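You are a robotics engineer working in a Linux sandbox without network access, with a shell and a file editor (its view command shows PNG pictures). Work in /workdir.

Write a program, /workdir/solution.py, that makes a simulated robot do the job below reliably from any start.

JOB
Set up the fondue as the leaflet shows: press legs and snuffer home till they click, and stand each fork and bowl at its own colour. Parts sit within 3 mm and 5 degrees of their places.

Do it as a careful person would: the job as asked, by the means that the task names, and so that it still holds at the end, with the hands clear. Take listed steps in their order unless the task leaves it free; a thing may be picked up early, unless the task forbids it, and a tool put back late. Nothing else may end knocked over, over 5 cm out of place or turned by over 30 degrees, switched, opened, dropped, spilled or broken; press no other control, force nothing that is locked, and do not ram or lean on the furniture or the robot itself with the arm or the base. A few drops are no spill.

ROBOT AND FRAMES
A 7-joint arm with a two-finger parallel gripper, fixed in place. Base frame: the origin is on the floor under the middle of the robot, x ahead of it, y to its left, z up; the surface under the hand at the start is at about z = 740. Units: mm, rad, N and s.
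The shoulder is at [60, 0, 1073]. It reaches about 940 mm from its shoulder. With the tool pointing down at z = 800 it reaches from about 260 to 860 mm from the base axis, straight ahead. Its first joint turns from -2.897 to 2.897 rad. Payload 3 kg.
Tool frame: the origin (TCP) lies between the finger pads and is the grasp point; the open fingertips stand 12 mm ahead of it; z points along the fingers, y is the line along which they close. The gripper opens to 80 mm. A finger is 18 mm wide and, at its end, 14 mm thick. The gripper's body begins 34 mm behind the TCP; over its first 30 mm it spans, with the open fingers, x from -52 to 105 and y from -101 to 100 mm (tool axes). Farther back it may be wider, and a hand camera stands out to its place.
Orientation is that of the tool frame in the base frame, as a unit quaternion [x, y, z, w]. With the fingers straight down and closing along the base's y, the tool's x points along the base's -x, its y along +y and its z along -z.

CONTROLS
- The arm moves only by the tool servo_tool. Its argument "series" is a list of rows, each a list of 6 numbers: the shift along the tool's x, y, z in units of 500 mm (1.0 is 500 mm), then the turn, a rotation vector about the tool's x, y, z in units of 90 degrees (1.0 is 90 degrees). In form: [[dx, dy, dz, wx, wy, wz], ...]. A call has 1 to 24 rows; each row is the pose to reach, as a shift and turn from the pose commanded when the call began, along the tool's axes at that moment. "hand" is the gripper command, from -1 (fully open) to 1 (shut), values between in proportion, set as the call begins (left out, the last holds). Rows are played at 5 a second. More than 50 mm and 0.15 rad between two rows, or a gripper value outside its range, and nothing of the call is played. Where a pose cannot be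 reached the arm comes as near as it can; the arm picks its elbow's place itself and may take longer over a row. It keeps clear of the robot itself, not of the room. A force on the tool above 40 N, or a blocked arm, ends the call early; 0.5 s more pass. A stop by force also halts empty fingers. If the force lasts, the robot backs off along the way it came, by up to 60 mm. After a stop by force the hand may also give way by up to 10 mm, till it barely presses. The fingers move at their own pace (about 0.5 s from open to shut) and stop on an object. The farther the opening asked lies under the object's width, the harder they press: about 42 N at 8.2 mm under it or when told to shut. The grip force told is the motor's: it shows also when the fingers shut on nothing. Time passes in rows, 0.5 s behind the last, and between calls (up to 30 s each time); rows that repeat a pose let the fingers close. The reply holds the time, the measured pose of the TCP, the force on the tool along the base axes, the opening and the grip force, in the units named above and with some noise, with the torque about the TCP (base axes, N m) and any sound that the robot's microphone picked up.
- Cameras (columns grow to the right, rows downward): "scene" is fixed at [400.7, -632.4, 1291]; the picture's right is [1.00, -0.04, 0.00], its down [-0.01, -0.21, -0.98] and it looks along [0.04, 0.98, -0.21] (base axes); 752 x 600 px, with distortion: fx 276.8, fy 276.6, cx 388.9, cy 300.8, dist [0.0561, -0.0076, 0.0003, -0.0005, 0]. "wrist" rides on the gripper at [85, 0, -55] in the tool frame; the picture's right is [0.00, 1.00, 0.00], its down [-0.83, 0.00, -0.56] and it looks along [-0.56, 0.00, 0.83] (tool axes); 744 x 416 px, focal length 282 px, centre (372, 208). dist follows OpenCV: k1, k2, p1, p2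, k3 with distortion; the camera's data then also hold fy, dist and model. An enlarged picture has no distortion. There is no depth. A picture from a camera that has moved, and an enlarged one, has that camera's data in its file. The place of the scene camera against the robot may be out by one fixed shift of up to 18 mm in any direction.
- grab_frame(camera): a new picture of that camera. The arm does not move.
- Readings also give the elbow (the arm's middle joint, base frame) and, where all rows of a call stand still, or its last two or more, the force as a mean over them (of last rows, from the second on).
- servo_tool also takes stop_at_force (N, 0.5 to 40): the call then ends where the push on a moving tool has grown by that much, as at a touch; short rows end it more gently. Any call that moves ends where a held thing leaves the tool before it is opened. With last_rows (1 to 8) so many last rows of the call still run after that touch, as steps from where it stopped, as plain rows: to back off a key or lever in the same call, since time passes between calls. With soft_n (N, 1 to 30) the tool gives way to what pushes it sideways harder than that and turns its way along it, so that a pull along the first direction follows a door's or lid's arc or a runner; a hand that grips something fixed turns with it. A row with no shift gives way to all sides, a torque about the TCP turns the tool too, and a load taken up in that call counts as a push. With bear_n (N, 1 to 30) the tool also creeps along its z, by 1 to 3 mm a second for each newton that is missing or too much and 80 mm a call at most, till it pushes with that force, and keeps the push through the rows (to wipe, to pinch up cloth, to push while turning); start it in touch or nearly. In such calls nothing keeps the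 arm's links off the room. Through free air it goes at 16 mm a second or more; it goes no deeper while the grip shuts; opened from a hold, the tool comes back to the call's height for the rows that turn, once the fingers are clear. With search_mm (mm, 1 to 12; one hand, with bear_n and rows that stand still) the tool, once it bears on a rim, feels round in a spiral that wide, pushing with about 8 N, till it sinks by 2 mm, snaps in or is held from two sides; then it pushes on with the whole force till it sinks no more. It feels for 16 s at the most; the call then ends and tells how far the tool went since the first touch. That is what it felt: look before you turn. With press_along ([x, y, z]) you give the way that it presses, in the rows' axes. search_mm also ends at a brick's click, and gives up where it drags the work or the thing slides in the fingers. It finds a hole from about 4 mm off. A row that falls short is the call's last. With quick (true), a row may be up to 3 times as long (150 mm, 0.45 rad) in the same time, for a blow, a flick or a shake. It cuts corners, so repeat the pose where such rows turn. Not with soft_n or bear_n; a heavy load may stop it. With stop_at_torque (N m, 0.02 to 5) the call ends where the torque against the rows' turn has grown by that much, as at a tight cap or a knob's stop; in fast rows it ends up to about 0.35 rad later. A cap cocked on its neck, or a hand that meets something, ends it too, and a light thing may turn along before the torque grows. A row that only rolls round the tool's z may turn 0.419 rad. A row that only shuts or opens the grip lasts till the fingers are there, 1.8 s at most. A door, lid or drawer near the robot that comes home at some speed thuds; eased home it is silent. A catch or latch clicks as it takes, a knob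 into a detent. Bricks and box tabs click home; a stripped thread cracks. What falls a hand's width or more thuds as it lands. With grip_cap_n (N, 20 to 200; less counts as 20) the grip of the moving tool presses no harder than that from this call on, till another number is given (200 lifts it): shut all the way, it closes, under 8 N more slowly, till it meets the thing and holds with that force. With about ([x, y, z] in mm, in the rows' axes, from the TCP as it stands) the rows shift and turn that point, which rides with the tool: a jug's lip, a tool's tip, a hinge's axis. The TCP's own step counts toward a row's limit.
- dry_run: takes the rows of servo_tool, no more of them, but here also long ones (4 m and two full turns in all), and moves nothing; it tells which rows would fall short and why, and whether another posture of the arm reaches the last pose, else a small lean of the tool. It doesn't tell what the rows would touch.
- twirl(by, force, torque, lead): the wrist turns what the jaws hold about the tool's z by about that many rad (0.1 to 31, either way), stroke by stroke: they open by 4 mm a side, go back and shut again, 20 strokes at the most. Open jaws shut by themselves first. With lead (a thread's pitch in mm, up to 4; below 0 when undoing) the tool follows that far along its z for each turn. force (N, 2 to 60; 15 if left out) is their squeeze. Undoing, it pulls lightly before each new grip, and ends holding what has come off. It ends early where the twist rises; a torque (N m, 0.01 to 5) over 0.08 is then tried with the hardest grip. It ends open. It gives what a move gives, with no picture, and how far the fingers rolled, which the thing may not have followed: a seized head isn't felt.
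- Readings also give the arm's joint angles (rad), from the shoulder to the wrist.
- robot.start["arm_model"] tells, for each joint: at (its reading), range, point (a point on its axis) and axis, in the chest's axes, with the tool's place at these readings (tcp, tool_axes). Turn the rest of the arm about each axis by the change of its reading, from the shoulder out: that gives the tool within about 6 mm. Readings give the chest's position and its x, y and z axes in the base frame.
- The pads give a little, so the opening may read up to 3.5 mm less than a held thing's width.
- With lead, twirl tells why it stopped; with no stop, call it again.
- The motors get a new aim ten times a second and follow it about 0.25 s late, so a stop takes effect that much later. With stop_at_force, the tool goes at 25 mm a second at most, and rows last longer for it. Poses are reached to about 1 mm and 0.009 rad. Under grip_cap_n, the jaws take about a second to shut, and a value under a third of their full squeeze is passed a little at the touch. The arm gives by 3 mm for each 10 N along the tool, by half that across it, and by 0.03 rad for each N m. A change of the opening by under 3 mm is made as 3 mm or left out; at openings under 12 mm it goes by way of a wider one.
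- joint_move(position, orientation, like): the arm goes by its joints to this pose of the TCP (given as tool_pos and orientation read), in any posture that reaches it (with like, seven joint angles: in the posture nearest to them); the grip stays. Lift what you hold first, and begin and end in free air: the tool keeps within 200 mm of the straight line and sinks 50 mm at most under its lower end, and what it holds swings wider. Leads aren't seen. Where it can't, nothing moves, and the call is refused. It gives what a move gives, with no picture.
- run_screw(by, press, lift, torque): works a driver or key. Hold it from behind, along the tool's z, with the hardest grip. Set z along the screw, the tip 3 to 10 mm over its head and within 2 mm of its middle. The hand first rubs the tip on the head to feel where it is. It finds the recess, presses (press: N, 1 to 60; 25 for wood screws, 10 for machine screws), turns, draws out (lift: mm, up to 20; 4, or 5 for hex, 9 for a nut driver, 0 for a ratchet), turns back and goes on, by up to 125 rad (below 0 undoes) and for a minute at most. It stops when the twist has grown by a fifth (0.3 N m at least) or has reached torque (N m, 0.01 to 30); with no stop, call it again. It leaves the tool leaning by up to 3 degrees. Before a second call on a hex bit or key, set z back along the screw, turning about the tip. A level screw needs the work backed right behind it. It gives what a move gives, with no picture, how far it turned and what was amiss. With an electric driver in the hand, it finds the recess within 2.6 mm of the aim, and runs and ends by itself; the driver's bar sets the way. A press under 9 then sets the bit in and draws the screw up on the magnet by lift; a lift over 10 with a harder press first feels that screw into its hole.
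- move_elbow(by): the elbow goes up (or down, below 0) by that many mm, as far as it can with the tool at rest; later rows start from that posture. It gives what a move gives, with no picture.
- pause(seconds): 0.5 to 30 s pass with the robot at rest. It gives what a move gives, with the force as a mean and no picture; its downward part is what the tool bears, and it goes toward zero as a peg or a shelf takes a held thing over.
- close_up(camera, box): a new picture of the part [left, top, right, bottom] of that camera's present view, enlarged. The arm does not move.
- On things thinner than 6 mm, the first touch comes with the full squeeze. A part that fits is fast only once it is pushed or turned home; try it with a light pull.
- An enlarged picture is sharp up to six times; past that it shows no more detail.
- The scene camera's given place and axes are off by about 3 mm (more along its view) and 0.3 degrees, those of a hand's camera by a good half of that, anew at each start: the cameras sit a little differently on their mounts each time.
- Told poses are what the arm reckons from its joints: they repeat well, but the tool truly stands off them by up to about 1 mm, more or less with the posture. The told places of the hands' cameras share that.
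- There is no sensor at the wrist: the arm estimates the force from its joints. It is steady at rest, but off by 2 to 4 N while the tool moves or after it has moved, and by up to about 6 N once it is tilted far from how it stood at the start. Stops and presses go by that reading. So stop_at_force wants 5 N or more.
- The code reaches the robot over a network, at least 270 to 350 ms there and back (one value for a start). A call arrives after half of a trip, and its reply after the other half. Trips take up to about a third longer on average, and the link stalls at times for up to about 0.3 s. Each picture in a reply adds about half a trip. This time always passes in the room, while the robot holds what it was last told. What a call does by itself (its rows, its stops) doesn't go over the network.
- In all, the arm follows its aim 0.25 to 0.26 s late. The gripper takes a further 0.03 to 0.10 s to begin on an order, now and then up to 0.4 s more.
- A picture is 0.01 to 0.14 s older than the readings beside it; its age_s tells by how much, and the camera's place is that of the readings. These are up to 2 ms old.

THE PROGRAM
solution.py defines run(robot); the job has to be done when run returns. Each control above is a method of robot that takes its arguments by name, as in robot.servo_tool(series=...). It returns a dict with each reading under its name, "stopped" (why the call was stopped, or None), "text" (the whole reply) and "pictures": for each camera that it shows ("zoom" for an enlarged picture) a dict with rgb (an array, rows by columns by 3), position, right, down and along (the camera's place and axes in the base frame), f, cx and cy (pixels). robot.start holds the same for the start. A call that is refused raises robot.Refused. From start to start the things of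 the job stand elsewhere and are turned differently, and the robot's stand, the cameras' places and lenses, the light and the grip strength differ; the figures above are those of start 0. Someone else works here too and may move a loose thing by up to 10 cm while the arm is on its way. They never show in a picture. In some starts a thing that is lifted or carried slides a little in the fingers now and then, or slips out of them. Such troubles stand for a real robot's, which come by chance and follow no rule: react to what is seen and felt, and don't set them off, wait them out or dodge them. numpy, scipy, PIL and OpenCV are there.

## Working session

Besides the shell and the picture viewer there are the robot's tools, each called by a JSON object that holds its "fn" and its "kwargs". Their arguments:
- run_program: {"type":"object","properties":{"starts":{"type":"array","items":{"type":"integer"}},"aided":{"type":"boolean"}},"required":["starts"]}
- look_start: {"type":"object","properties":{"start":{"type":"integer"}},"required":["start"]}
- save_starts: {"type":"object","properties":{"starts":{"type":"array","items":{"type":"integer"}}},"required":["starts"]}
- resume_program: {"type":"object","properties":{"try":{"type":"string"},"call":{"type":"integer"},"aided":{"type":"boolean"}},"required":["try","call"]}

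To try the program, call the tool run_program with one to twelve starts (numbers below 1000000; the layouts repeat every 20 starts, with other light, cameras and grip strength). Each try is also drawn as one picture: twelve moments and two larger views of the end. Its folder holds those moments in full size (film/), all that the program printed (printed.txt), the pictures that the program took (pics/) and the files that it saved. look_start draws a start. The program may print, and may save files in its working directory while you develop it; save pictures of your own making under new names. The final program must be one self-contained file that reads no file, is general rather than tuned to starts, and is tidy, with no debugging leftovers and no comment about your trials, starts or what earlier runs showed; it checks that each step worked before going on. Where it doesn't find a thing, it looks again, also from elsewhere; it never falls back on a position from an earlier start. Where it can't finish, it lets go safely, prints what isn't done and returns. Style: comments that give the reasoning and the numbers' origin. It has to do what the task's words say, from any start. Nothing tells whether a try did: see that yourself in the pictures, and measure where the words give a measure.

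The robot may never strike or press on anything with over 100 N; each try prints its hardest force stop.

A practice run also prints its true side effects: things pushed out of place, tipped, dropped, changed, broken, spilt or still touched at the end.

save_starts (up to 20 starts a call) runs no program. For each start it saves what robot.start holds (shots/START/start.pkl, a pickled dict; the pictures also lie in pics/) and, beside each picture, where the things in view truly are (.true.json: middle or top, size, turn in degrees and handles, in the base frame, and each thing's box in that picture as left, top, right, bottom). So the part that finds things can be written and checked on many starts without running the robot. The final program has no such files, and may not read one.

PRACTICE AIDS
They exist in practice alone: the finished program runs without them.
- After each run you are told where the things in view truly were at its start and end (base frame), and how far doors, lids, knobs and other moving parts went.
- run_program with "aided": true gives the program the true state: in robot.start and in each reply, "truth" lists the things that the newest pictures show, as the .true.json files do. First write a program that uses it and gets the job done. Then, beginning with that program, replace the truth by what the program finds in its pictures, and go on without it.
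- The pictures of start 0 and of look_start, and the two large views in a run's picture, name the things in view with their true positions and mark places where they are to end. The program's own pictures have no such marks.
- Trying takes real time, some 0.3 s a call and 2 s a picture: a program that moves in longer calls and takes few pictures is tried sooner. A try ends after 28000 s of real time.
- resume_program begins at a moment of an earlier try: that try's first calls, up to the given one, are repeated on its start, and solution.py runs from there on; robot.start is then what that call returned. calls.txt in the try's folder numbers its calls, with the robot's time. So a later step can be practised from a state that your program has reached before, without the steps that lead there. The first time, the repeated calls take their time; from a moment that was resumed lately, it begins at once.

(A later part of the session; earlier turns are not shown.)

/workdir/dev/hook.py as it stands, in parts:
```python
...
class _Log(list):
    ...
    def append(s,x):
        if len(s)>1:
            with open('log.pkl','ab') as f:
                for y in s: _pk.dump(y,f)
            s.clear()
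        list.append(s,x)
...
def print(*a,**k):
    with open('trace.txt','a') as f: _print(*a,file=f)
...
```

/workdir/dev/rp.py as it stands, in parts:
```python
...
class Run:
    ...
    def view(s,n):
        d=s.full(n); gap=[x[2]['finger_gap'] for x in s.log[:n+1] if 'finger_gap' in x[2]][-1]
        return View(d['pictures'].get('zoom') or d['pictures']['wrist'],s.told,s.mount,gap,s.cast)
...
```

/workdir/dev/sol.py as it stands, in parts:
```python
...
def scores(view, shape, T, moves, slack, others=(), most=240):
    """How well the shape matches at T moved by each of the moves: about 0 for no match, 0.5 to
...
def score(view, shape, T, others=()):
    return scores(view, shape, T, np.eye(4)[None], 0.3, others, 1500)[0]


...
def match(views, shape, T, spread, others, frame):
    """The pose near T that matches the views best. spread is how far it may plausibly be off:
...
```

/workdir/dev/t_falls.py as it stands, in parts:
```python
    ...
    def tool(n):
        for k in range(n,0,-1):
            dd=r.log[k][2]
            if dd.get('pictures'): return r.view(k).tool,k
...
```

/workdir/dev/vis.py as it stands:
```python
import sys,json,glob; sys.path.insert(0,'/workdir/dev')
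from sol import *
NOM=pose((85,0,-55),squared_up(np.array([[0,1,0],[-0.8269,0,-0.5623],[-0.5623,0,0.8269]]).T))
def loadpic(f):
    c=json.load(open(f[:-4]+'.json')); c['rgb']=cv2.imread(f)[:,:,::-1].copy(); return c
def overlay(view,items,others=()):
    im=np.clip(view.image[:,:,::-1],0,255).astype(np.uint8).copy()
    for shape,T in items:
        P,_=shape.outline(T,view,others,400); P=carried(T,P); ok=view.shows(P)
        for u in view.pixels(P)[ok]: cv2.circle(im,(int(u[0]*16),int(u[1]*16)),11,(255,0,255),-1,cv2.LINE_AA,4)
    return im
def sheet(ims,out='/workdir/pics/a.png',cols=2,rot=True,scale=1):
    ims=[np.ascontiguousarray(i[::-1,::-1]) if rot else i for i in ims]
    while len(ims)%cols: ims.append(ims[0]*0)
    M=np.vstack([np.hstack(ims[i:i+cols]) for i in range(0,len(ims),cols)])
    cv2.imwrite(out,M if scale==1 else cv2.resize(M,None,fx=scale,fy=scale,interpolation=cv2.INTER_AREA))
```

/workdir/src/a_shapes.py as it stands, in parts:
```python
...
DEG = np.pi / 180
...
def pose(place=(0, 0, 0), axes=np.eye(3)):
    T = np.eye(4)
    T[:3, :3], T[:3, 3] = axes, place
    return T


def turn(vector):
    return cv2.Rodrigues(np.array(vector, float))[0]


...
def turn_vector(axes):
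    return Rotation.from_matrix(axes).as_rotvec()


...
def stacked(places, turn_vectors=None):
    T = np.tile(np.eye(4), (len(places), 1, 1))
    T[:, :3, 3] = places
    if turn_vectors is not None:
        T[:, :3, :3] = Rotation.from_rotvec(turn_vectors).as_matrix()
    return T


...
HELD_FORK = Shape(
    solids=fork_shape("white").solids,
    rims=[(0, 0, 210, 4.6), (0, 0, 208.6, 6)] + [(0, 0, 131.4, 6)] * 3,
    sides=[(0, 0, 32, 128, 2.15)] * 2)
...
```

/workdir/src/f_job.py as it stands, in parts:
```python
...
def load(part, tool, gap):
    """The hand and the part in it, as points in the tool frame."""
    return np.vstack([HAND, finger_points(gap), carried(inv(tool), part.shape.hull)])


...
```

```bash
cd /workdir; cat src/d_arm.py; sed -n 150,337p src/a_shapes.py
```

```text
# ---------------------------------------------------------------------------------------------
# The arm
# ---------------------------------------------------------------------------------------------

CAMERA = (85, 0, -55)  # the wrist camera's place in the tool frame, as the task gives it


class Mishap(Exception):
    """A step did not go as it should."""


class Lost(Mishap):
    """A mishap that leaves the part's place in doubt."""


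class SeatLost(Mishap):
    """A mishap that leaves the place of the part's seat in doubt."""


class Arm:
    """Moves in base-frame poses. Rows count from the pose last commanded, which is kept in `aim`;
    `tool` is the measured pose."""

    def __init__(self, robot):
        self.robot, self.chain, self.clicks = robot, Chain(robot.start), 0
        # The pictures' places and the tool's readings differ by a fixed shift of about 1 mm in the
        # base frame. It is added to all readings, or it would count twice after a half turn.
        camera = camera_pose(robot.start["pictures"]["wrist"])
        tool = pose(robot.start["tool_pos"], self.chain.tool[:3, :3])
        self.bias = camera[:3, 3] - carried(tool, CAMERA)
        self.mount = self.told_mount = inv(shifted(tool, self.bias)) @ camera
        self.cast = np.ones(3)
        self.read(robot.start)
        self.aim = self.tool

    def read(self, reply):
        self.tool = pose(self.bias + reply["tool_pos"],
                         Rotation.from_quat(reply["orientation"]).as_matrix())
        self.joints, self.gap = np.array(reply["joint angles"]), reply["finger_gap"]
        self.clicks += any(line.startswith("heard") and ("snap" in line or "click" in line)
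                           for line in reply["text"].splitlines())
        return reply["stopped"]

    def rows(self, poses):
        return [[*(T[:3, 3] / 500), *(turn_vector(T[:3, :3]) / (90 * DEG))]
                for T in inv(self.aim) @ np.array(poses)]

    def play(self, poses, **options):
        """One row for each pose. Says whether the touch asked for ended the move."""
        for first in range(0, len(poses), 24):
            some = poses[first:first + 24]
            stopped = self.read(self.robot.servo_tool(series=self.rows(some), **options))
            start, self.aim = self.aim, some[-1]
            if stopped and "as much as was asked" in stopped:
                line = unit(self.aim[:3, 3] - start[:3, 3])
                self.aim = shifted(start, line * (line @ (self.tool[:3, 3] - start[:3, 3])))
                return True
            if stopped:
                self.aim = self.tool
                raise Mishap(stopped.split(";")[0])
        return False

    def move(self, way, pace=40, **options):
        """Through free air, pace mm a row. At a joint limit the arm falls short without a word,
        so the end is checked; poses are normally reached to 1 mm and 0.009 rad."""
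        distance, angle = np.max([apart(self.aim, T) for T in way], 0)
        if (distance > 0.1 or angle > 0.001) and self.play(
                subdivided([self.aim, *way], pace, min(pace / 250, 0.14)), **options):
            self.rise(20)
            raise Mishap("the hand met something")
        distance, angle = apart(self.tool, self.aim)
        if distance > 6 or angle > 0.06:
            self.aim = self.tool
            raise Mishap(f"the arm fell {distance:.0f} mm short")

    def travel(self, way):
        """The arm cuts corners within a call, so each rise or descent is a call of its own.
        Straight descents lead in among the things, and stop at a touch."""
        stretch = []
        for T, then in zip(way, [*way[1:], None]):
            before = stretch[-1] if stretch else self.aim
            stretch.append(T)
            if then is None or np.ptp([before[2, 3], T[2, 3], then[2, 3]]) > 0.1:
                if unit(T[:3, 3] - self.aim[:3, 3])[2] < -0.999:
                    self.move(stretch, 15, stop_at_force=15)
                else:
                    self.move(stretch)
                stretch = []

    def reaches(self, way):
        """Whether the robot itself reckons that it can follow the way, cut down to 24 rows."""
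        way = [way[int(round(i))] for i in np.linspace(0, len(way) - 1, min(len(way), 24))]
        return "would fall short" not in self.robot.dry_run(series=self.rows(way))

    def rise(self, by, pace=25):
        self.move([shifted(self.aim, UP * by)], pace)

    def lower(self, by, pace, force=7, **options):
        """Straight down until a touch; says whether there was one. The force reading wanders by
        up to 4 N in motion, hence 7 N. Short rows keep the overshoot small."""
        return self.play(subdivided([self.aim, shifted(self.aim, -UP * by)], pace, 1),
                         stop_at_force=force, **options)

    def correct(self, goal, within, point=(0, 0, 0), angle=0.012):
        """Brings the measured tool to the goal, and above all this point (tool frame) of it. Each
        small step errs anew by some 0.4 mm, each small turn by 0.003 rad. So the last corrections
        are made only in part, and repeated until one turns out well."""
        for _ in range(6):
            off = carried(goal, point) - carried(self.tool, point)
            roll = turn_vector(goal[:3, :3] @ self.tool[:3, :3].T)
            if norm(roll) < angle and norm(off[:2]) < within and abs(off[2]) < 1.5:
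                break
            share = 1 if norm(off) > 3 or norm(roll) > 0.015 else 0.7
            step = pose(share * off, turn(share * roll * (norm(roll) >= angle)))
            pivot = pose(carried(self.aim, point))
            self.move([pivot @ step @ inv(pivot) @ self.aim], 12)

    def jump(self, T, posture):
        stopped = self.read(self.robot.joint_move(
            position=list(T[:3, 3]), orientation=list(Rotation.from_matrix(T[:3, :3]).as_quat()),
            like=list(posture)))
        self.aim = self.tool
        if stopped:
            raise Mishap(stopped.split(";")[0])

    def fingers(self, opening):
        self.play([self.aim], hand=hand_for(opening))

    def view(self, points=None):
        """A wrist picture, enlarged (up to the sharp six times) on the points if given."""
        whole = self.robot.start["pictures"]["wrist"]
        size, zoom = np.array(whole["rgb"].shape[1::-1]), 1
        if points is not None:
            v = carried(inv(self.tool @ self.mount), points)
            at = np.clip((whole["cx"], whole["cy"]) + whole["f"] * v[:, :2]
                         / np.maximum(v[:, 2:], 1), 0, size)
            zoom = min(6, *(size / (np.ptp(at, axis=0) + 24)))
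        if zoom < 1.25:
            picture = self.robot.grab_frame(camera="wrist")["pictures"]["wrist"]
        else:
            half = size / zoom / 2
            middle = np.clip((at.min(0) + at.max(0)) / 2, half, size - half)
            corners = [int(round(c)) for c in (*(middle - half), *(middle + half))]
            picture = self.robot.close_up(camera="wrist", box=corners)["pictures"]["zoom"]
        return View(picture, self.told_mount, self.mount, self.gap, self.cast)


def hand_for(opening):
    return float(np.clip(1 - opening / 40, -1, 1))
def convex_chunks(x, y, z0, z1, r, bore):
    """The corners of convex pieces of a cylinder: sectors of a wide ring, else short lengths."""
    if bore > 20:
        corners = np.array([circle(x, y, z, radius, 24)[0] for z in (z0, z1)
                            for radius in (bore, r)])
        return [corners[:, [i - 1, i]].reshape(-1, 3) for i in range(24)]
    cuts = [circle(x, y, z, r, 24)[0] for z in np.linspace(z0, z1, 2 + int((z1 - z0) / 25))]
    return [np.vstack(pair) for pair in zip(cuts, cuts[1:])]


class Shape:
    """solids: cylinders (x, y, z0, z1, radius, bore), which hide and are in the way;
    sides: those stretches (x, y, z0, z1, radius) whose flanks show as two straight edges;
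    rims: circles (x, y, z, radius) and lines: pairs of points that show as edges;
    paint: (colour, points) that tell the part from others of its size;
    halo: points beside the paint, from which it stands out."""

    def __init__(self, solids, rims, sides=(), lines=(), paint=None, halo=()):
        self.solids, self.sides, self.halo = np.array(solids, float), sides, halo
        self.colour, self.spots = (paint[0], np.array(paint[1], float)) if paint else (None, None)
        self.pale = 0.75  # what a match counts without its paint, which glare or shade may hide
        edges = [circle(*rim, int(9 * rim[3])) for rim in rims]
        edges += [segment(*line) for line in lines]
        self.points, self.steps = (np.vstack(e) for e in zip(*edges))
        self.height = self.solids[:, 3].max()
        self.middle = UP * self.height / 2
        self.probe = self.spots[0] if paint else self.middle  # the point that searches go by
        self.hull = np.vstack([circle(x, y, z, r, int(np.clip(r / 2, 6, 36)))[0]
                               for x, y, z0, z1, r, _ in self.solids
                               for z in np.linspace(z0, z1, 2 + int((z1 - z0) / 12))])
        self.chunks = [chunk for solid in self.solids for chunk in convex_chunks(*solid)]

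    def sought(self):
        """The shape for a search, in which only its paint tells it from others."""
        shape = copy(self)
        shape.pale = 0.3
        return shape

    def holds(self, points, slack):
        """Which points (part frame) lie within one of the solids, each grown by slack."""
        x, y, z0, z1, r, bore = self.solids.T[:, :, None]
        out = np.hypot(points[:, 0] - x, points[:, 1] - y)
        return ((abs(2 * points[:, 2] - z0 - z1) < z1 - z0 + 2 * slack)
                & (out < r + slack) & (out > bore - slack)).any(0)

    def hides(self, points, eye, slack):
        """Which points (part frame) lie behind one of the solids, each shrunk by slack."""
        x, y, z0, z1, r, bore = self.solids.T[:, :, None]
        ray = eye - points
        rise = np.where(abs(ray[:, 2]) < 1e-6, 1e-6, ray[:, 2])
        a, b = (z0 + slack - points[:, 2]) / rise, (z1 - slack - points[:, 2]) / rise
        t0, t1 = np.maximum(np.minimum(a, b), 0), np.minimum(np.maximum(a, b), 1)
        px, py = points[:, 0] - x, points[:, 1] - y
        nearest = -(px * ray[:, 0] + py * ray[:, 1]) / (ray[:, 0] ** 2 + ray[:, 1] ** 2 + 1e-9)
        d0, d1, least = (np.hypot(px + t * ray[:, 0], py + t * ray[:, 1])
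                         for t in (t0, t1, np.clip(nearest, t0, t1)))
        return ((t0 < t1) & (least < r - slack) & (np.maximum(d0, d1) > bore + slack)).any(0)

    def outline(self, T, view, others=(), most=1500):
        """Points and directions (part frame) of the edges that the view sees of the part at T,
        evenly spread over the picture and 2 pixels apart at the least."""
        eye = carried(inv(T), view.eye)
        edges = [(self.points, self.steps)]
        for x, y, z0, z1, r in self.sides:
            to_eye = eye[:2] - (x, y)
            if norm(to_eye) > 1.5 * r:
                for side in (-1, 1):
                    at = r * heading(bearing(to_eye) + side * np.arccos(r / norm(to_eye)))
                    edges.append(segment(at + (x, y, z0), at + (x, y, z1)))
        points, steps = (np.vstack(e) for e in zip(*edges))
        rays = points - eye
        along = np.cumsum(view.f * norm(np.cross(steps, rays), axis=1) / (rays ** 2).sum(1))
        keep = np.unique(along // max(2, along[-1] / most), return_index=True)[1]
        points, steps = points[keep], steps[keep]
        seen = ~self.hides(points, eye, 0.45) & in_sight(carried(T, points), view.eye, others)
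        return points[seen], steps[seen]


def in_sight(points, eye, things):
    """Which points lie behind none of the things."""
    seen = np.ones(len(points), bool)
    for thing in things:
        into = inv(thing.pose)
        seen &= ~thing.shape.hides(carried(into, points), carried(into, eye), -0.8)
    return seen


# The table's height as the task gives it. Above it: the faces that things stand on, the trays'
# rims, and the tallest of the trays' fittings (the legs' cups).
TABLE = 740.0
TRAY, RAILS, DECK, RIMS, CLUTTER = 4.0, 12.0, 20.0, 15.0, 30.0

# Places on the board. Its y points to the fork tubes, its x along the pot's handles.
SOCKETS = [62 * heading(a * DEG) for a in (135, 45, 225, 315)]
TUBES = [118 * heading((35 + 22 * i) * DEG) for i in range(6)]
COASTERS = [106 * heading(a * DEG) for a in (310, 270, 230)]
FORK_COLOURS = ("white", "purple", "yellow", "green", "blue", "red")
BOWL_COLOURS = ("green", "yellow", "red")

BOARD = Shape(
    solids=[(0, 0, 0, DECK, 140, -9)]
    + [(x, y, DECK, 29, 11.1, 4.6) for x, y, _ in SOCKETS]
    + [(x, y, DECK, 26, 32.1, 30.3) for x, y, _ in [(0, 0, 0), *COASTERS]]
    + [(x, y, DECK, 75, 8.5, 6.0) for x, y, _ in TUBES],
    rims=[(x, y, 28.9, r) for x, y, _ in SOCKETS for r in (11.1, 4.65)]
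    + [(x, y, 25.8, r) for x, y, _ in [(0, 0, 0), *COASTERS] for r in (32.1, 30.3)]
    + [(x, y, 75, r) for x, y, _ in TUBES for r in (8.5, 6.0)],
    sides=[(x, y, 25, 73, 8.5) for x, y, _ in TUBES])
BOARD_EDGE = Shape(solids=[(0, 0, 0, DECK, 140, -9)], rims=[(0, 0, DECK, 139.5), (0, 0, 26, 31.2)])

BURNER = Shape(
    solids=[(0, 0, 0, 26, 28, -9), (0, 0, 26, 34, 23.5, -9), (0, 0, 34, 35, 22.5, -9)],
    rims=[(0, 0, 35, 20), (0, 0, 34.9, 22.5), (0, 0, 25.9, 28), (0, 0, 0.3, 27.8)],
    sides=[(0, 0, 3, 25, 28)],
    paint=("blue", [(0, 0, 35), *circle(0, 0, 35, 14, 8)[0]]))

SNUFFER = Shape(
    solids=[(0, 0, 0, 12, 28, -9), (0, 0, 12, 26, 8, -9), (0, 0, 26, 27, 7, -9)],
    rims=[(0, 0, 11.9, 28), (0, 0, 0, 28), (0, 0, 26.9, 7)],
    sides=[(0, 0, 1, 11, 28), (0, 0, 13, 25, 8)],
    paint=("dark", [(0, 0, 27), *circle(0, 0, 12, 20, 8)[0]]))

LEG = Shape(
    solids=[(0, 0, 0, 8, 3.5, -9), (0, 0, 8, 76, 6.5, -9), (0, 0, 76, 84, 3.5, -9)],
    rims=[(0, 0, 84, 2.7), (0, 0, 75.6, 6.3), (0, 0, 8.2, 6.4), (0, 0, 0.5, 3.1)],
    sides=[(0, 0, 1, 8, 3.5), (0, 0, 9, 75, 6.5), (0, 0, 76.5, 83, 3.5)])
CUP = Shape(solids=[(0, 0, 0, 25.5, 14, 7)], rims=[(0, 0, 25.5, 14)])
LEG_IN_CUP = Shape(
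    solids=[*CUP.solids, *LEG.solids],
    rims=[(0, 0, 84, 2.5), (0, 0, 75.6, 6.3), (0, 0, 25.5, 13.8), (0, 0, 25.5, 7.6), (0, 0, 0, 14)],
    sides=[(0, 0, 2, 24, 13.8), (0, 0, 27, 75, 6.5), (0, 0, 76.5, 83, 3.5)])

RING = Shape(
    solids=[(0, 0, 0, 9, 73, 51)],
    rims=[(0, 0, 8.9, 73), (0, 0, 8.9, 52.5), (0, 0, 0, 73), (0, 0, 0, 51)]
    + [(x, y, 8.9, 4.1) for x, y, _ in SOCKETS] * 2,
    paint=("dark", circle(0, 0, 9, 63, 12)[0]))

POT = Shape(
    solids=[(0, 0, 0, 6, 50, -9), (0, 0, 6, 9, 62.6, -9), (0, 0, 9, 75, 66, 62.6)]
    + [(x, y, 58, 63, 11, -9) for x in (-77, 77) for y in (-8, 8)],
    rims=[(0, 0, 75, 66), (0, 0, 75, 62.6)],
    lines=[((88 * x, -18, z), (88 * x, 18, z)) for x in (-1, 1) for z in (58, 63)]
    + [((67 * x, y, z), (88 * x, y, z)) for x in (-1, 1) for y in (-18, 18) for z in (58, 63)])


def bowl_shape(colour):
    return Shape(solids=[(0, 0, 1.5, 36, 28, -9)], sides=[(0, 0, 3, 34, 28)],
                 rims=[(0, 0, 36, 28), (0, 0, 35.9, 24.9), (0, 0, 0, 26)],
                 paint=(colour, [(0, 0, 32), *circle(0, 0, 32, 15, 6)[0],
                                 *circle(0, 0, 36, 26.5, 12)[0]]))


def fork_shape(colour, lies=False):
    """The origin is between the tines' points; the tines spread along x. The halo tells a fork
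    that lies flat from a tray's rim."""
    halo = [(x * s, 0, z) for s in (-1, 1) for x, z in (
        (6, 118), (6, 123), (10, 145), (10, 165), (10, 185), (2, 217), (2, 220))]
    return Shape(
        solids=[(0, 0, 0, 130, 2.15, -9), (0, 0, 130, 210, 6, -9)],
        rims=[(0, 0, 210, 4.6), (0, 0, 208.6, 6), (0, 0, 131.4, 6)],
        sides=[(0, 0, 32, 128, 2.15), (0, 0, 132, 170, 6), (0, 0, 170, 208, 6)],
        lines=[((3.0 * s, 0, 0), (3.5 * s, 0, 22)) for s in (-1, 1)],
        paint=(colour, [(0, 0, z) for z in (170, 138, 149, 160, 180, 191, 202)]),
        halo=halo if lies else ())


# The hand's camera looks along a held fork, whose near end fills the picture. But the far end
# says where the tines are, so its edges are counted several times.
HELD_FORK = Shape(
    solids=fork_shape("white").solids,
    rims=[(0, 0, 210, 4.6), (0, 0, 208.6, 6)] + [(0, 0, 131.4, 6)] * 3,
    sides=[(0, 0, 32, 128, 2.15)] * 2)


class Thing:
    """A shape and where it is believed to be (None while that isn't known)."""

    def __init__(self, name, shape, T=None):
        self.name, self.shape, self.pose = name, shape, T

    @property
    def middle(self):
        return carried(self.pose, self.shape.middle)

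    @property
    def hull(self):
        return carried(self.pose, self.shape.hull)
```

```bash
cd /workdir/runs/031_start63; python3 -c "
import cv2,numpy as np
ims=[cv2.imread('ov%03d.jpg'%n) for n in (368,372,381,386)]
ims=[cv2.resize(i,(744,416)) for i in ims]
cv2.imwrite('/tmp/m.png',np.vstack([np.hstack(ims[:2]),np.hstack(ims[2:])]))
"; sed -n 366,388p calls.txt | cut -c1-200
```

```text
366 767.0 s servo_tool
367 771.0 s servo_tool
368 771.4 s grab_frame
369 774.2 s servo_tool
370 777.7 s servo_tool
371 779.2 s servo_tool
372 779.6 s close_up
373 781.4 s servo_tool
374 782.5 s servo_tool
375 788.1 s servo_tool
376 791.1 s servo_tool
377 792.6 s servo_tool
378 793.9 s servo_tool
379 795.7 s servo_tool
380 797.4 s servo_tool
381 797.7 s close_up
382 799.5 s dry_run
383 800.6 s servo_tool
384 804.4 s servo_tool
385 806.6 s servo_tool
386 806.9 s close_up
387 808.8 s servo_tool
388 810.7 s servo_tool
```

View /tmp/m.png

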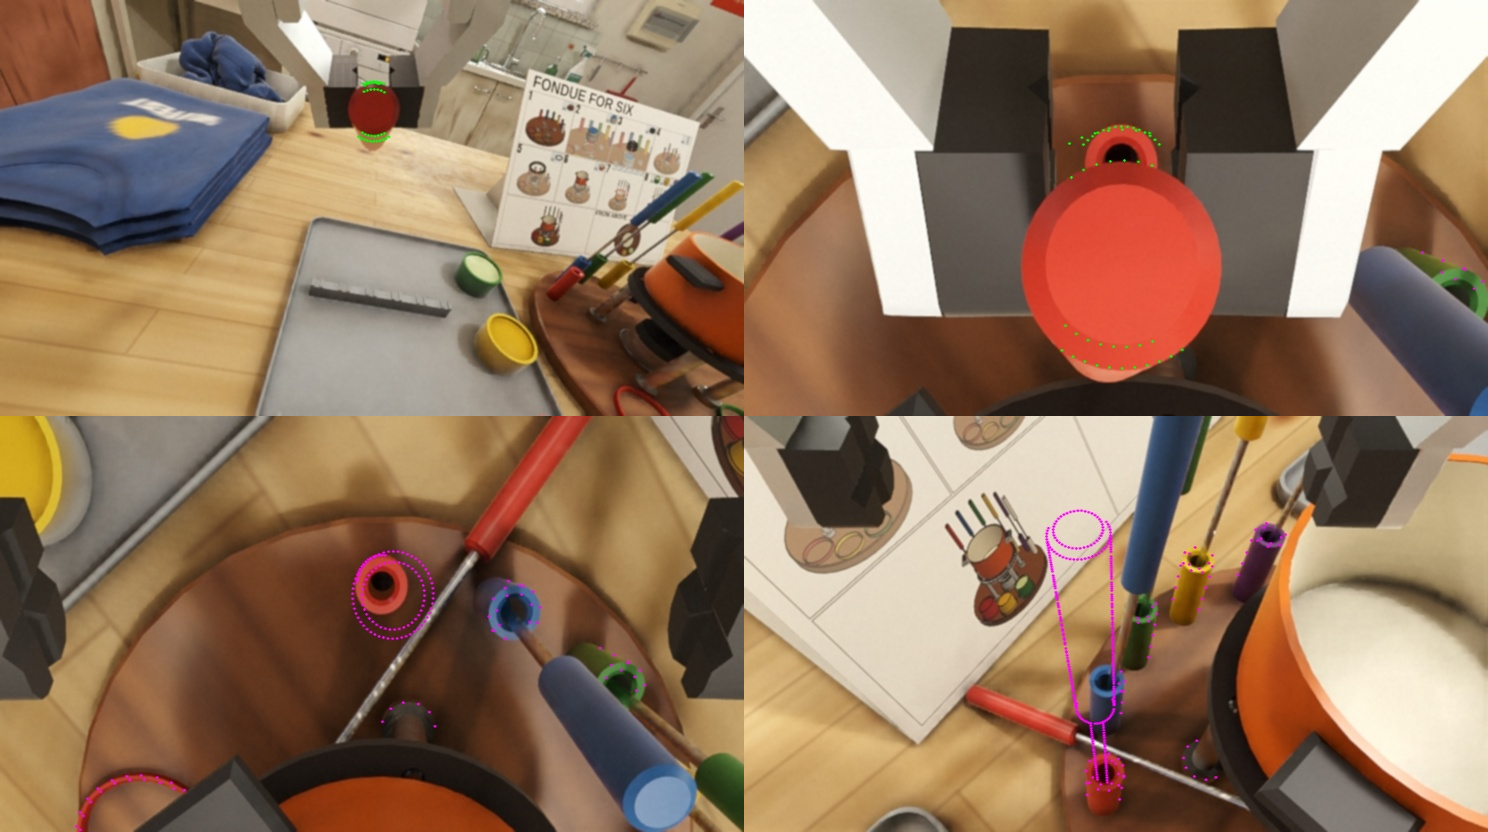

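```bash
cd /workdir; sed -n 1,275p src/b_vision.py; cat dev/x
```

```text
# ---------------------------------------------------------------------------------------------
# Seeing
# ---------------------------------------------------------------------------------------------

# Hue (degrees, from and to) and least saturation of the paints, once the light's colour cast is
# taken out. The wood of the board and the table lies between red and yellow, at 15 to 41.
PAINTS = {"red": (-25, 12, 0.3), "yellow": (42, 75, 0.35), "green": (76, 175, 0.14),
          "blue": (195, 240, 0.27), "purple": (255, 330, 0.22)}


def finger_corners(gap, side):
    """Tool-frame corners of a finger's tip and of its shank, measured in side views."""
    def ring(z, half, *faces):
        return [(x, side * (gap / 2 + y), z) for x in (-half, half) for y in faces]
    return (ring(11.5, 9, 0, 14) + ring(-6, 9, 0, 14),
            ring(-6, 9, 7, 14) + ring(-22, 10.5, 13, 26) + ring(-36, 10.5, 13, 26))


def camera_pose(picture):
    axes = np.c_[picture["right"], picture["down"], picture["along"]]
    return pose(picture["position"], squared_up(axes))


class View:
    """One picture with its camera. `tool` is where the tool was when it was taken, and `cast` how
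    much red, green and blue a grey thing shows in it."""

    def __init__(self, picture, told_mount, mount, gap, cast):
        self.tool, self.cast = camera_pose(picture) @ inv(told_mount), cast
        self.f = picture["f"]
        self.centre = np.array([picture["cx"], picture["cy"]]) - 0.5  # as an array index
        self.image = cv2.GaussianBlur(np.asarray(picture["rgb"], np.float32), (0, 0), 0.8)
        self.size = np.array(self.image.shape[1::-1])
        self.cache = {}
        self.remount(mount)
        self.open = np.ones(self.image.shape[:2], np.uint8)
        self.open[:2], self.open[-2:], self.open[:, :2], self.open[:, -2:] = 0, 0, 0, 0
        for side in (-1, 1):
            for corners in finger_corners(gap, side):
                self.cover(carried(self.tool, corners))

    def cover(self, corners):
        """Takes a convex body, with a narrow border, out of the part of the picture that counts."""
        if self.depth(corners).min() > 10:
            hull = cv2.convexHull(self.pixels(corners).astype(np.int32))
            cv2.fillConvexPoly(self.open, hull, 0)
            cv2.polylines(self.open, [hull], True, 0, int(self.f / 70))

    def without(self, things):
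        """The view with these things covered, so that they can't be taken for something else.
        The board's top stays, since a part may lie on it."""
        view = copy(self)
        view.open, view.cache = self.open.copy(), {}
        for thing in things:
            for chunk in thing.shape.chunks:
                if np.ptp(chunk[:, 0]) < 200:
                    view.cover(carried(thing.pose, chunk))
        return view

    def overlapping(self, things, points):
        """Those of the things that share some of the picture with the points."""
        at = self.pixels(points)
        boxes = [self.pixels(thing.hull) for thing in things]
        return [thing for thing, box in zip(things, boxes)
                if (box.min(0) < at.max(0) + 20).all() and (box.max(0) > at.min(0) - 20).all()]

    def remount(self, mount):
        self.camera = self.tool @ mount
        self.eye = self.camera[:3, 3]

    def depth(self, points):
        return np.maximum((points - self.eye) @ self.camera[:3, 2], 1.0)

    def pixels(self, points, moves=np.eye(4)):
        v = carried(inv(self.camera) @ moves, points)
        return self.centre + self.f * v[..., :2] / np.maximum(v[..., 2:], 1.0)

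    def index(self, pixels):
        whole = np.clip(np.rint(pixels), 0, self.size - 1).astype(np.int32)
        return whole[..., 1], whole[..., 0]

    def shows(self, points):
        """Whether the points are in the picture and not behind a finger."""
        return self.open[self.index(self.pixels(points))] > 0

    def frames(self, points):
        """Whether nearly all the points lie within the picture's borders."""
        at = self.pixels(points)
        return ((at > 0) & (at < self.size)).all(1).mean() > 0.85

    def normals(self, points, steps):
        along = unit(self.pixels(points + 0.1 * steps) - self.pixels(points))
        return np.stack([along[..., 1], -along[..., 0]], -1)

    def painted(self, colour):
        """How strongly each pixel shows this colour; 0 where it can't be of it."""
        if colour not in self.cache:
            balanced = self.image / np.float32(255 * self.cast)
            hue, saturation, value = cv2.split(cv2.cvtColor(balanced, cv2.COLOR_RGB2HSV))
            if colour in PAINTS:
                first, last, least = PAINTS[colour]
                paint = saturation * ((hue - first) % 360 < last - first) * (saturation > least)
            elif colour == "dark":
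                paint = (1 - value) * (saturation < 0.32) * (value < 0.52)
            else:
                paint = value * (saturation < 0.25) * (value > 0.35)
            self.cache[colour] = paint * self.open
        return self.cache[colour]

    def edge_field(self, width):
        """Per pixel the doubled direction of the colour gradient, with a length that nears 1 at
        any clear edge. So an outline scores by how much of it lies on edges of its own direction,
        not by their contrast. `width` (pixels) is how far off an edge still counts."""
        level = int(np.clip(np.round(2 * np.log2(max(width, 1))), 0, 7))
        if level not in self.cache:
            blur = 2 ** (level / 2)
            image = cv2.GaussianBlur(self.image, (0, 0), 0.45 * blur) if level else self.image
            gx, gy = (cv2.Sobel(image, -1, *d) * (blur ** 0.7 / 8) for d in ((1, 0), (0, 1)))
            xx, yy, xy = (gx * gx).sum(2), (gy * gy).sum(2), (gx * gy).sum(2)
            # A gradient of 5 grey levels per pixel, well above the grain, counts half.
            self.cache[level] = (np.dstack([xx - yy, 2 * xy])
                                 * (self.open / (xx + yy + 25))[..., None]).astype(np.float32)
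        return self.cache[level]

    def edges_near(self, pixels, normals, reach):
        """The sub-pixel place of the best edge within reach along each normal, and if found."""
        steps = np.arange(-np.ceil(reach.max()) - 1, np.ceil(reach.max()) + 1.1, 0.5)
        at = (pixels[:, None] + steps[:, None] * normals[:, None]).astype(np.float32)
        profile = cv2.remap(self.image, at[..., 0], at[..., 1], cv2.INTER_LINEAR,
                            borderMode=cv2.BORDER_REPLICATE)
        slope, steps = norm(profile[:, 2:] - profile[:, :-2], axis=2), steps[1:-1]
        peak = (slope[:, 1:-1] >= slope[:, :-2]) & (slope[:, 1:-1] > slope[:, 2:])
        off = steps[1:-1] / reach[:, None]
        merit = np.sqrt(slope[:, 1:-1]) * np.exp(-off ** 2) * peak * (abs(off) < 1.1)
        k, i = merit.argmax(1) + 1, np.arange(len(pixels))
        a, b, c = slope[i, k - 1], slope[i, k], slope[i, k + 1]
        shift = steps[k] + 0.25 * (a - c) / np.minimum(a - 2 * b + c, -1e-6)
        return pixels + shift[:, None] * normals, (merit.max(1) > 0) & (b > 3)


def scores(view, shape, T, moves, slack, others=(), most=240):
    """How well the shape matches at T moved by each of the moves: about 0 for no match, 0.5 to
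    0.9 for a true one. Edges may be off by slack (mm). What is out of sight lowers it a little."""
    points, steps = shape.outline(T, view, others, most)
    if len(points) < 8:
        return np.zeros(len(moves))
    points = carried(T, points)
    n = view.normals(points, steps @ T[:3, :3].T)
    doubled = np.c_[n[:, 0] ** 2 - n[:, 1] ** 2, 2 * n[:, 0] * n[:, 1]].astype(np.float32)
    field = view.edge_field(slack * view.f / np.median(view.depth(points)))
    at = view.index(view.pixels(points, moves))
    # The ends of a long thin part weigh more than its flanks, which match any straight edge.
    weights = 1 / (1 + 0.9 * doubled @ doubled.mean(0))
    weights /= weights.mean()
    score = (np.einsum("kmc,mc->k", field[at], doubled * weights[:, None])
             / np.maximum(view.open[at] @ weights + 4, 0.45 * min(len(points), 160)))
    if shape.colour:
        paint, spots = view.painted(shape.colour), carried(T, shape.spots)
        at = view.index(view.pixels(spots[in_sight(spots, view.eye, others)], moves))
        share = ((paint[at] > 0).sum(1) + 0.5) / (view.open[at].sum(1) + 0.5)
        score *= np.interp(share, (0, 0.5), (shape.pale, 1))
        if len(shape.halo):
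            strength = paint[at].sum(1) / np.maximum((paint[at] > 0).sum(1), 1)
            at = view.index(view.pixels(carried(T, shape.halo), moves))
            alike = (paint[at] > 0.85 * strength[:, None]).sum(1) / (view.open[at].sum(1) + 1)
            score *= np.interp(alike, (0.07, 0.4), (1, 0.3))
    return score


def score(view, shape, T, others=()):
    return scores(view, shape, T, np.eye(4)[None], 0.3, others, 1500)[0]


def grid(reach, step):
    """Level shifts."""
    a = np.arange(-np.ceil(reach / step), np.ceil(reach / step) + 0.5) * step
    return np.array([(x, y, 0) for x in a for y in a])


def sweep(view, shape, postures, centre, reach, step, count):
    """The best distinct matches within reach of centre; postures are poses over the origin.
    The outline changes little over a tile of 60 mm, so it is worked out once for each tile."""
    tile, found = grid(30, step), []
    for offset in grid(max(reach - 30, 0), 60):
        for posture in postures:
            T = shifted(posture, offset + (centre[0], centre[1], 0))
            mask, spots = ((view.painted(shape.colour), shape.spots) if shape.colour
                           else (view.open, [shape.probe]))
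            shown = mask[view.index(view.pixels(carried(T, spots) + tile[:, None]))] > 0
            shifts = tile[(shown.mean(1) > 0.25) & (norm(tile + offset, axis=1) < reach)]
            if len(shifts):
                values = scores(view, shape, T, stacked(shifts), step, most=130)
                for _ in range(3):
                    k = values.argmax()
                    found.append((values[k], shifted(T, shifts[k])))
                    values[norm(shifts - shifts[k], axis=1) < 10] = -1
    best = []
    for value, T in sorted(found, key=lambda f: -f[0]):
        if len(best) < count and value > 0.15 and all(
                norm(carried(T, shape.middle) - carried(B, shape.middle)) > 10
                or T[:3, 2] @ B[:3, 2] < 0.9 for B in best):
            best.append(T)
    return best


def slides(view, shape, T, others):
    """The three best guesses at a held part that was at T, but may have slid along the pads, by up
    to their length and half as much again, and pitched between them."""
    shifts = np.array([(x, 0, z) for x in np.arange(-21, 22, 1.5) for z in np.arange(-6, 31, 1.5)])
    moves, found = stacked(shifts @ view.tool[:3, :3].T), []
    for pitch in np.arange(-16, 17, 2) * DEG:
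        pitched = view.tool @ pose(axes=turn((0, pitch, 0))) @ inv(view.tool) @ T
        values = scores(view, shape, pitched, moves, 1, others) - 0.003 * norm(shifts, axis=1)
        found.append((values.max() - 0.2 * abs(pitch), moves[values.argmax()] @ pitched))
    return [T for _, T in sorted(found, key=lambda f: -f[0])[:3]]


def match(views, shape, T, spread, others, frame):
    """The pose near T that matches the views best. spread is how far it may plausibly be off:
    three shifts and three turns in `frame`. Poses are scattered that widely, then ever more
    closely round the best so far; a plain fit would settle on the first shadow or highlight."""
    spread, random, x = np.array(spread, float), np.random.default_rng(0), np.zeros((1, 6))
    hull = carried(inv(frame) @ T, shape.hull[::5])

    def moves(x):
        return frame @ stacked(x[:, :3] * spread[:3], x[:, 3:] * spread[3:]) @ inv(frame)

    stray = max(norm(carried(inv(frame) @ move @ frame, hull) - hull, axis=1).mean()
                for move in moves(np.eye(6)))
    for width in (1.2, 0.6, 0.3, 0.15, 0.08):
        x = np.vstack([x, *(x + width * random.normal(size=(1800 // len(x), *x.shape)))])
        values = np.mean([scores(view, shape, T, moves(x), 0.4 * width * stray, others)
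                          for view in views], 0) - 0.003 * (x ** 2).sum(1)
        best = []
        for _ in range(12):
            best.append(x[values.argmax()])
            values[norm(x - best[-1], axis=1) < 1.2 * width] = -np.inf
        x = np.array(best)
    return fit(views, shape, moves(x[:1])[0] @ T, spread, others, frame, (0.8, 0.5))


def fit(views, shape, T, spread, others, frame, reaches):
    """Least-squares pose of the shape on the edges within each of the reaches (mm) in turn."""
    spread, inside, x = np.array(spread, float), inv(frame) @ T, np.zeros(6)

    def placed(x):
        return frame @ pose(x[:3] * spread[:3], turn(x[3:] * spread[3:])) @ inside

    def misses(x):
        return np.concatenate([((view.pixels(carried(placed(x), p)) - e) * n).sum(1) / blur
                               for view, p, e, n, blur in pairs])

    for reach in reaches:
        now, pairs = placed(x), []
        for view in views:
            points, steps = shape.outline(now, view, others)
            seen = view.shows(carried(now, points))
            if seen.sum() >= 8:
                points, world = points[seen], carried(now, points[seen])
                n = view.normals(world, steps[seen] @ now[:3, :3].T)
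                scale = view.f / view.depth(world)
                edge, ok = view.edges_near(view.pixels(world), n, np.maximum(reach * scale, 1.5))
                # An edge is good to 0.3 pixels, and the model to 0.1 mm.
                pairs.append((view, points[ok], edge[ok], n[ok], np.hypot(0.3, 0.1 * scale[ok])))
        if sum(len(pair[1]) for pair in pairs) < 8:
            break
        for _ in range(4):
            r = misses(x)
            J = np.array([(misses(x + 1e-3 * d) - r) / 1e-3 for d in np.eye(6)]).T
            # Strays count little, and neighbours err alike: some 40 points are independent.
            w = min(1, 40 / len(r)) / (1 + (r / max(2, 2.5 * np.median(abs(r)))) ** 2)
            x = x - np.linalg.solve(J.T @ (J * w[:, None]) + np.eye(6), J.T @ (r * w) + x)
    return placed(x)
#!/bin/bash
# runs a script from stdin inside dev/
cd /workdir/dev; cat > _tmp$$.py; OMP_NUM_THREADS=1 python3 _tmp$$.py "$@"; rc=$?; rm _tmp$$.py; exit $rc
```

```bash
cd /workdir; nproc; grep -h "held .* fork" runs/03[01]_*/trace.txt runs/029_*/trace.txt | awk '{print}' | python3 -c "
import sys,re
for l in sys.stdin:
    m=re.search(r'shift \[(.*?)\] turn \[(.*?)\] score (\S+)',l)
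    s=list(map(float,m[1].split())); t=list(map(float,m[2].split()))
    if max(map(abs,s))>2.5 or max(map(abs,t))>2.5: print(l.rstrip()[:150])
" | head -60
dev/x <<'E'
from rp import *
r=Run('/workdir/runs/031_start63')
ex=[]
with open(r.dir+'/extra.pkl','rb') as f:
    while True:
        try: ex.append(pickle.load(f))
        except EOFError: break
for e in ex:
    if e[1] in (368,372):
        v=r.view(e[1]); h0=[x for x in ex if x[1]==368][0][3]
        T=v.tool@h0
        shifts = np.array([(x, 0, z) for x in np.arange(-21, 22, 1.) for z in np.arange(-10, 31, 1.)])
        moves=stacked(shifts @ v.tool[:3, :3].T)
        for pitch in np.arange(-10,36,2):
            P=v.tool @ pose(axes=turn((0, pitch*DEG, 0))) @ inv(v.tool) @ T
            val=scores(v,HELD_FORK,P,moves,0.7,())
            T2=match([v],HELD_FORK,moves[val.argmax()]@P,(1,0.4,1,0.01,0.015,0.01),(),v.tool)
            D=inv(v.tool)@T2@inv(h0)
            print(e[1],pitch,val.max().round(2),shifts[val.argmax()],'->',D[:3,3].round(1),(turn_vector(D[:3,:3])/DEG).round(1),round(score(v,HELD_FORK,T2),2))
E
```

```text
2
[326 1000s]    held blue fork v326 shift [-7.9  0.1 -1.7] turn [ 0.7  2.4 -0.3] score 0.73 (-60.9 99.0 78.1 lean 2.4 yaw 75)
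[368 1183s]    held red fork v368 shift [ 3.  -0.2  0.2] turn [-1.7 12.1  0.6] score 0.67 (-418.8 67.1 223.1 lean 78.3 yaw -2) WHOLE
[367 1113s]    held blue fork v367 shift [ 3.1  0.2 11.3] turn [-1.8 11.9  0.9] score 0.75 (-20.7 79.3 90.3 lean 11.9 yaw 66) WHOLE
[391 1178s]    held red fork v391 shift [ 0.8 -0.   5.9] turn [ 0.7 12.6  0.2] score 0.77 (-410.3 71.6 217.1 lean 78.1 yaw -5) WHOLE
[1 346s]    held white fork v1 shift [ 2.5  0.2 12.1] turn [ 0.2  8.3 -0.1] score 0.68 (-272.3 85.3 275.2 lean 81.5 yaw 90) WHOLE
368 -10 0.22 [20.  0.  8.] -> [19.5  0.5  8.3] [ 0.  -9.4  0.5] 0.22
368 -8 0.25 [-20.   0. -10.] -> [-22.4   0.5  -9.2] [ 0.9 -7.4 -0. ] 0.24
368 -6 0.2 [10.  0. 11.] -> [11.5 -0.1  9.9] [-0.1 -5.3  0.3] 0.22
368 -4 0.2 [10.  0. 10.] -> [10.6 -0.3  8.9] [ 0.5 -3.5  0.2] 0.2
368 -2 0.24 [-9.  0. -2.] -> [-7.6 -0.5 -1.4] [ 0.2 -1.9  0.3] 0.26
368 0 0.3 [-7.  0. -2.] -> [-8.6 -0.3 -0.2] [-0.2 -1.  -0. ] 0.26
368 2 0.4 [-3.  0. -3.] -> [-3.8 -0.3 -3.1] [-0.7  1.3  0.2] 0.32
368 4 0.41 [ 6.  0. -9.] -> [  7.   -0.2 -10.1] [ 0.1  3.4 -0.1] 0.43
368 6 0.38 [-6.  0.  3.] -> [-5.1  0.5  1.9] [-0.5  7.4 -1. ] 0.5
368 8 0.49 [ 6.  0. -5.] -> [ 7.8  0.2 -6.7] [-0.4  8.8 -0.8] 0.45
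368 10 0.57 [-10.   0.   9.] -> [-4.7 -0.1  5. ] [ 1.3 12.  -0.7] 0.69
368 12 0.7 [-1.  0.  3.] -> [-3.6  0.   4.4] [-0.6 12.2 -0.4] 0.71
368 14 0.68 [-7.  0.  8.] -> [-3.3 -0.2  7.7] [-0.2 17.1  0.1] 0.64
368 16 0.7 [0. 0. 5.] -> [-2.8 -0.2  7.7] [-0.4 17.6  0.1] 0.63
368 18 0.52 [4. 0. 4.] -> [5.  0.1 4.1] [ 0.3 19.3 -0.8] 0.59
368 20 0.61 [20.  0. -8.] -> [19.3 -0.3 -7.2] [ 0.1 17.8 -0.4] 0.35
368 22 0.65 [15.  0. -4.] -> [14.  -0.1 -3.5] [ 0.  21.8 -0.1] 0.68
368 24 0.63 [14.  0.  2.] -> [13.8  0.1  2.3] [ 0.2 24.6 -0.2] 0.61
368 26 0.68 [5. 0. 9.] -> [ 8.  -0.1  6.7] [ 0.1 25.7 -0.3] 0.79
368 28 0.6 [-1.  0. 14.] -> [ 0.9 -0.2 12.2] [ 0.  27.2 -0.3] 0.8
368 30 0.44 [-11.   0.  22.] -> [-8.4 -0.2 19.4] [ 0.1 29.2 -0.3] 0.59
368 32 0.42 [4. 0. 4.] -> [4.7 0.5 3.2] [ 0.3 32.1  0.6] 0.48
368 34 0.41 [1. 0. 5.] -> [ 1.4 -0.1  5.6] [ 0.  33.  -0.5] 0.48
372 -10 0.33 [13.  0. 19.] -> [13.7 -0.3 19. ] [  0.6 -10.9   0.7] 0.22
372 -8 0.33 [ 3.  0. 16.] -> [ 3.4 -0.7 16.6] [ 0.5 -8.6  0.7] 0.23
372 -6 0.32 [ 8.  0. -2.] -> [ 8.1  0.5 -2.1] [-0.3 -6.1 -1.8] 0.39
372 -4 0.37 [14.  0. -6.] -> [12.3  0.9 -4.8] [ 0.2 -4.9  0.6] 0.34
372 -2 0.34 [ 1.  0. 12.] -> [-0.5 -0.3 13.1] [ 0.8 -1.6  1.2] 0.25
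372 0 0.37 [-5.  0.  0.] -> [-4.5  0.6 -0.8] [ 0.3 -0.6 -1.5] 0.43
372 2 0.43 [ 5.  0. -8.] -> [ 3.8  0.4 -7.2] [-0.8  2.8 -1. ] 0.44
372 4 0.43 [ 8.  0. -9.] -> [ 8.1 -0.2 -9.8] [ 0.4  2.9 -0.4] 0.42
372 6 0.49 [7. 0. 9.] -> [7.8 0.4 8.3] [0.3 6.6 0.4] 0.25
372 8 0.54 [-7.  0.  8.] -> [-8.  -1.4  8.4] [0.3 9.  0.7] 0.65
372 10 0.6 [2. 0. 1.] -> [ 3.8 -1.  -0.9] [ 0.1 11.5  0.6] 0.72
372 12 0.56 [0. 0. 4.] -> [-2.3 -1.1  3.8] [ 1.3 10.3  0.2] 0.7
372 14 0.58 [2. 0. 4.] -> [-0.6 -0.3  7.5] [ 0.2 16.9 -0.9] 0.56
372 16 0.58 [4. 0. 4.] -> [ 4.6 -0.5  2.8] [ 0.3 17.  -0.2] 0.57
372 18 0.4 [21.  0. -1.] -> [21.5 -0.3  1. ] [-0.3 16.2 -0.3] 0.06
372 20 0.5 [21.  0. -3.] -> [17.1 -0.1 -4.9] [ 0.2 19.7  0. ] 0.22
372 22 0.5 [5. 0. 8.] -> [ 6.4 -0.4  6. ] [-0.2 23.  -0.1] 0.67
372 24 0.6 [21.  0. -7.] -> [19.6  0.2 -5.5] [ 0.4 23.9 -0.4] 0.74
372 26 0.39 [12.  0.  0.] -> [12.8 -0.   0.8] [-0.2 23.9 -0.5] 0.74
372 28 0.38 [20.  0. -9.] -> [19.1  0.2 -9.9] [-0.5 28.6  0.3] 0.42
372 30 0.43 [ 18.   0. -10.] -> [ 18.7  -0.2 -12. ] [-0.4 31.1 -0.5] 0.41
372 32 0.47 [ 15.   0. -10.] -> [14.9  0.2 -9.6] [ 0.1 32.3 -0.3] 0.43
372 34 0.49 [ 14.   0. -10.] -> [14.3  0.3 -9.3] [-0.1 32.5 -0. ] 0.43
```

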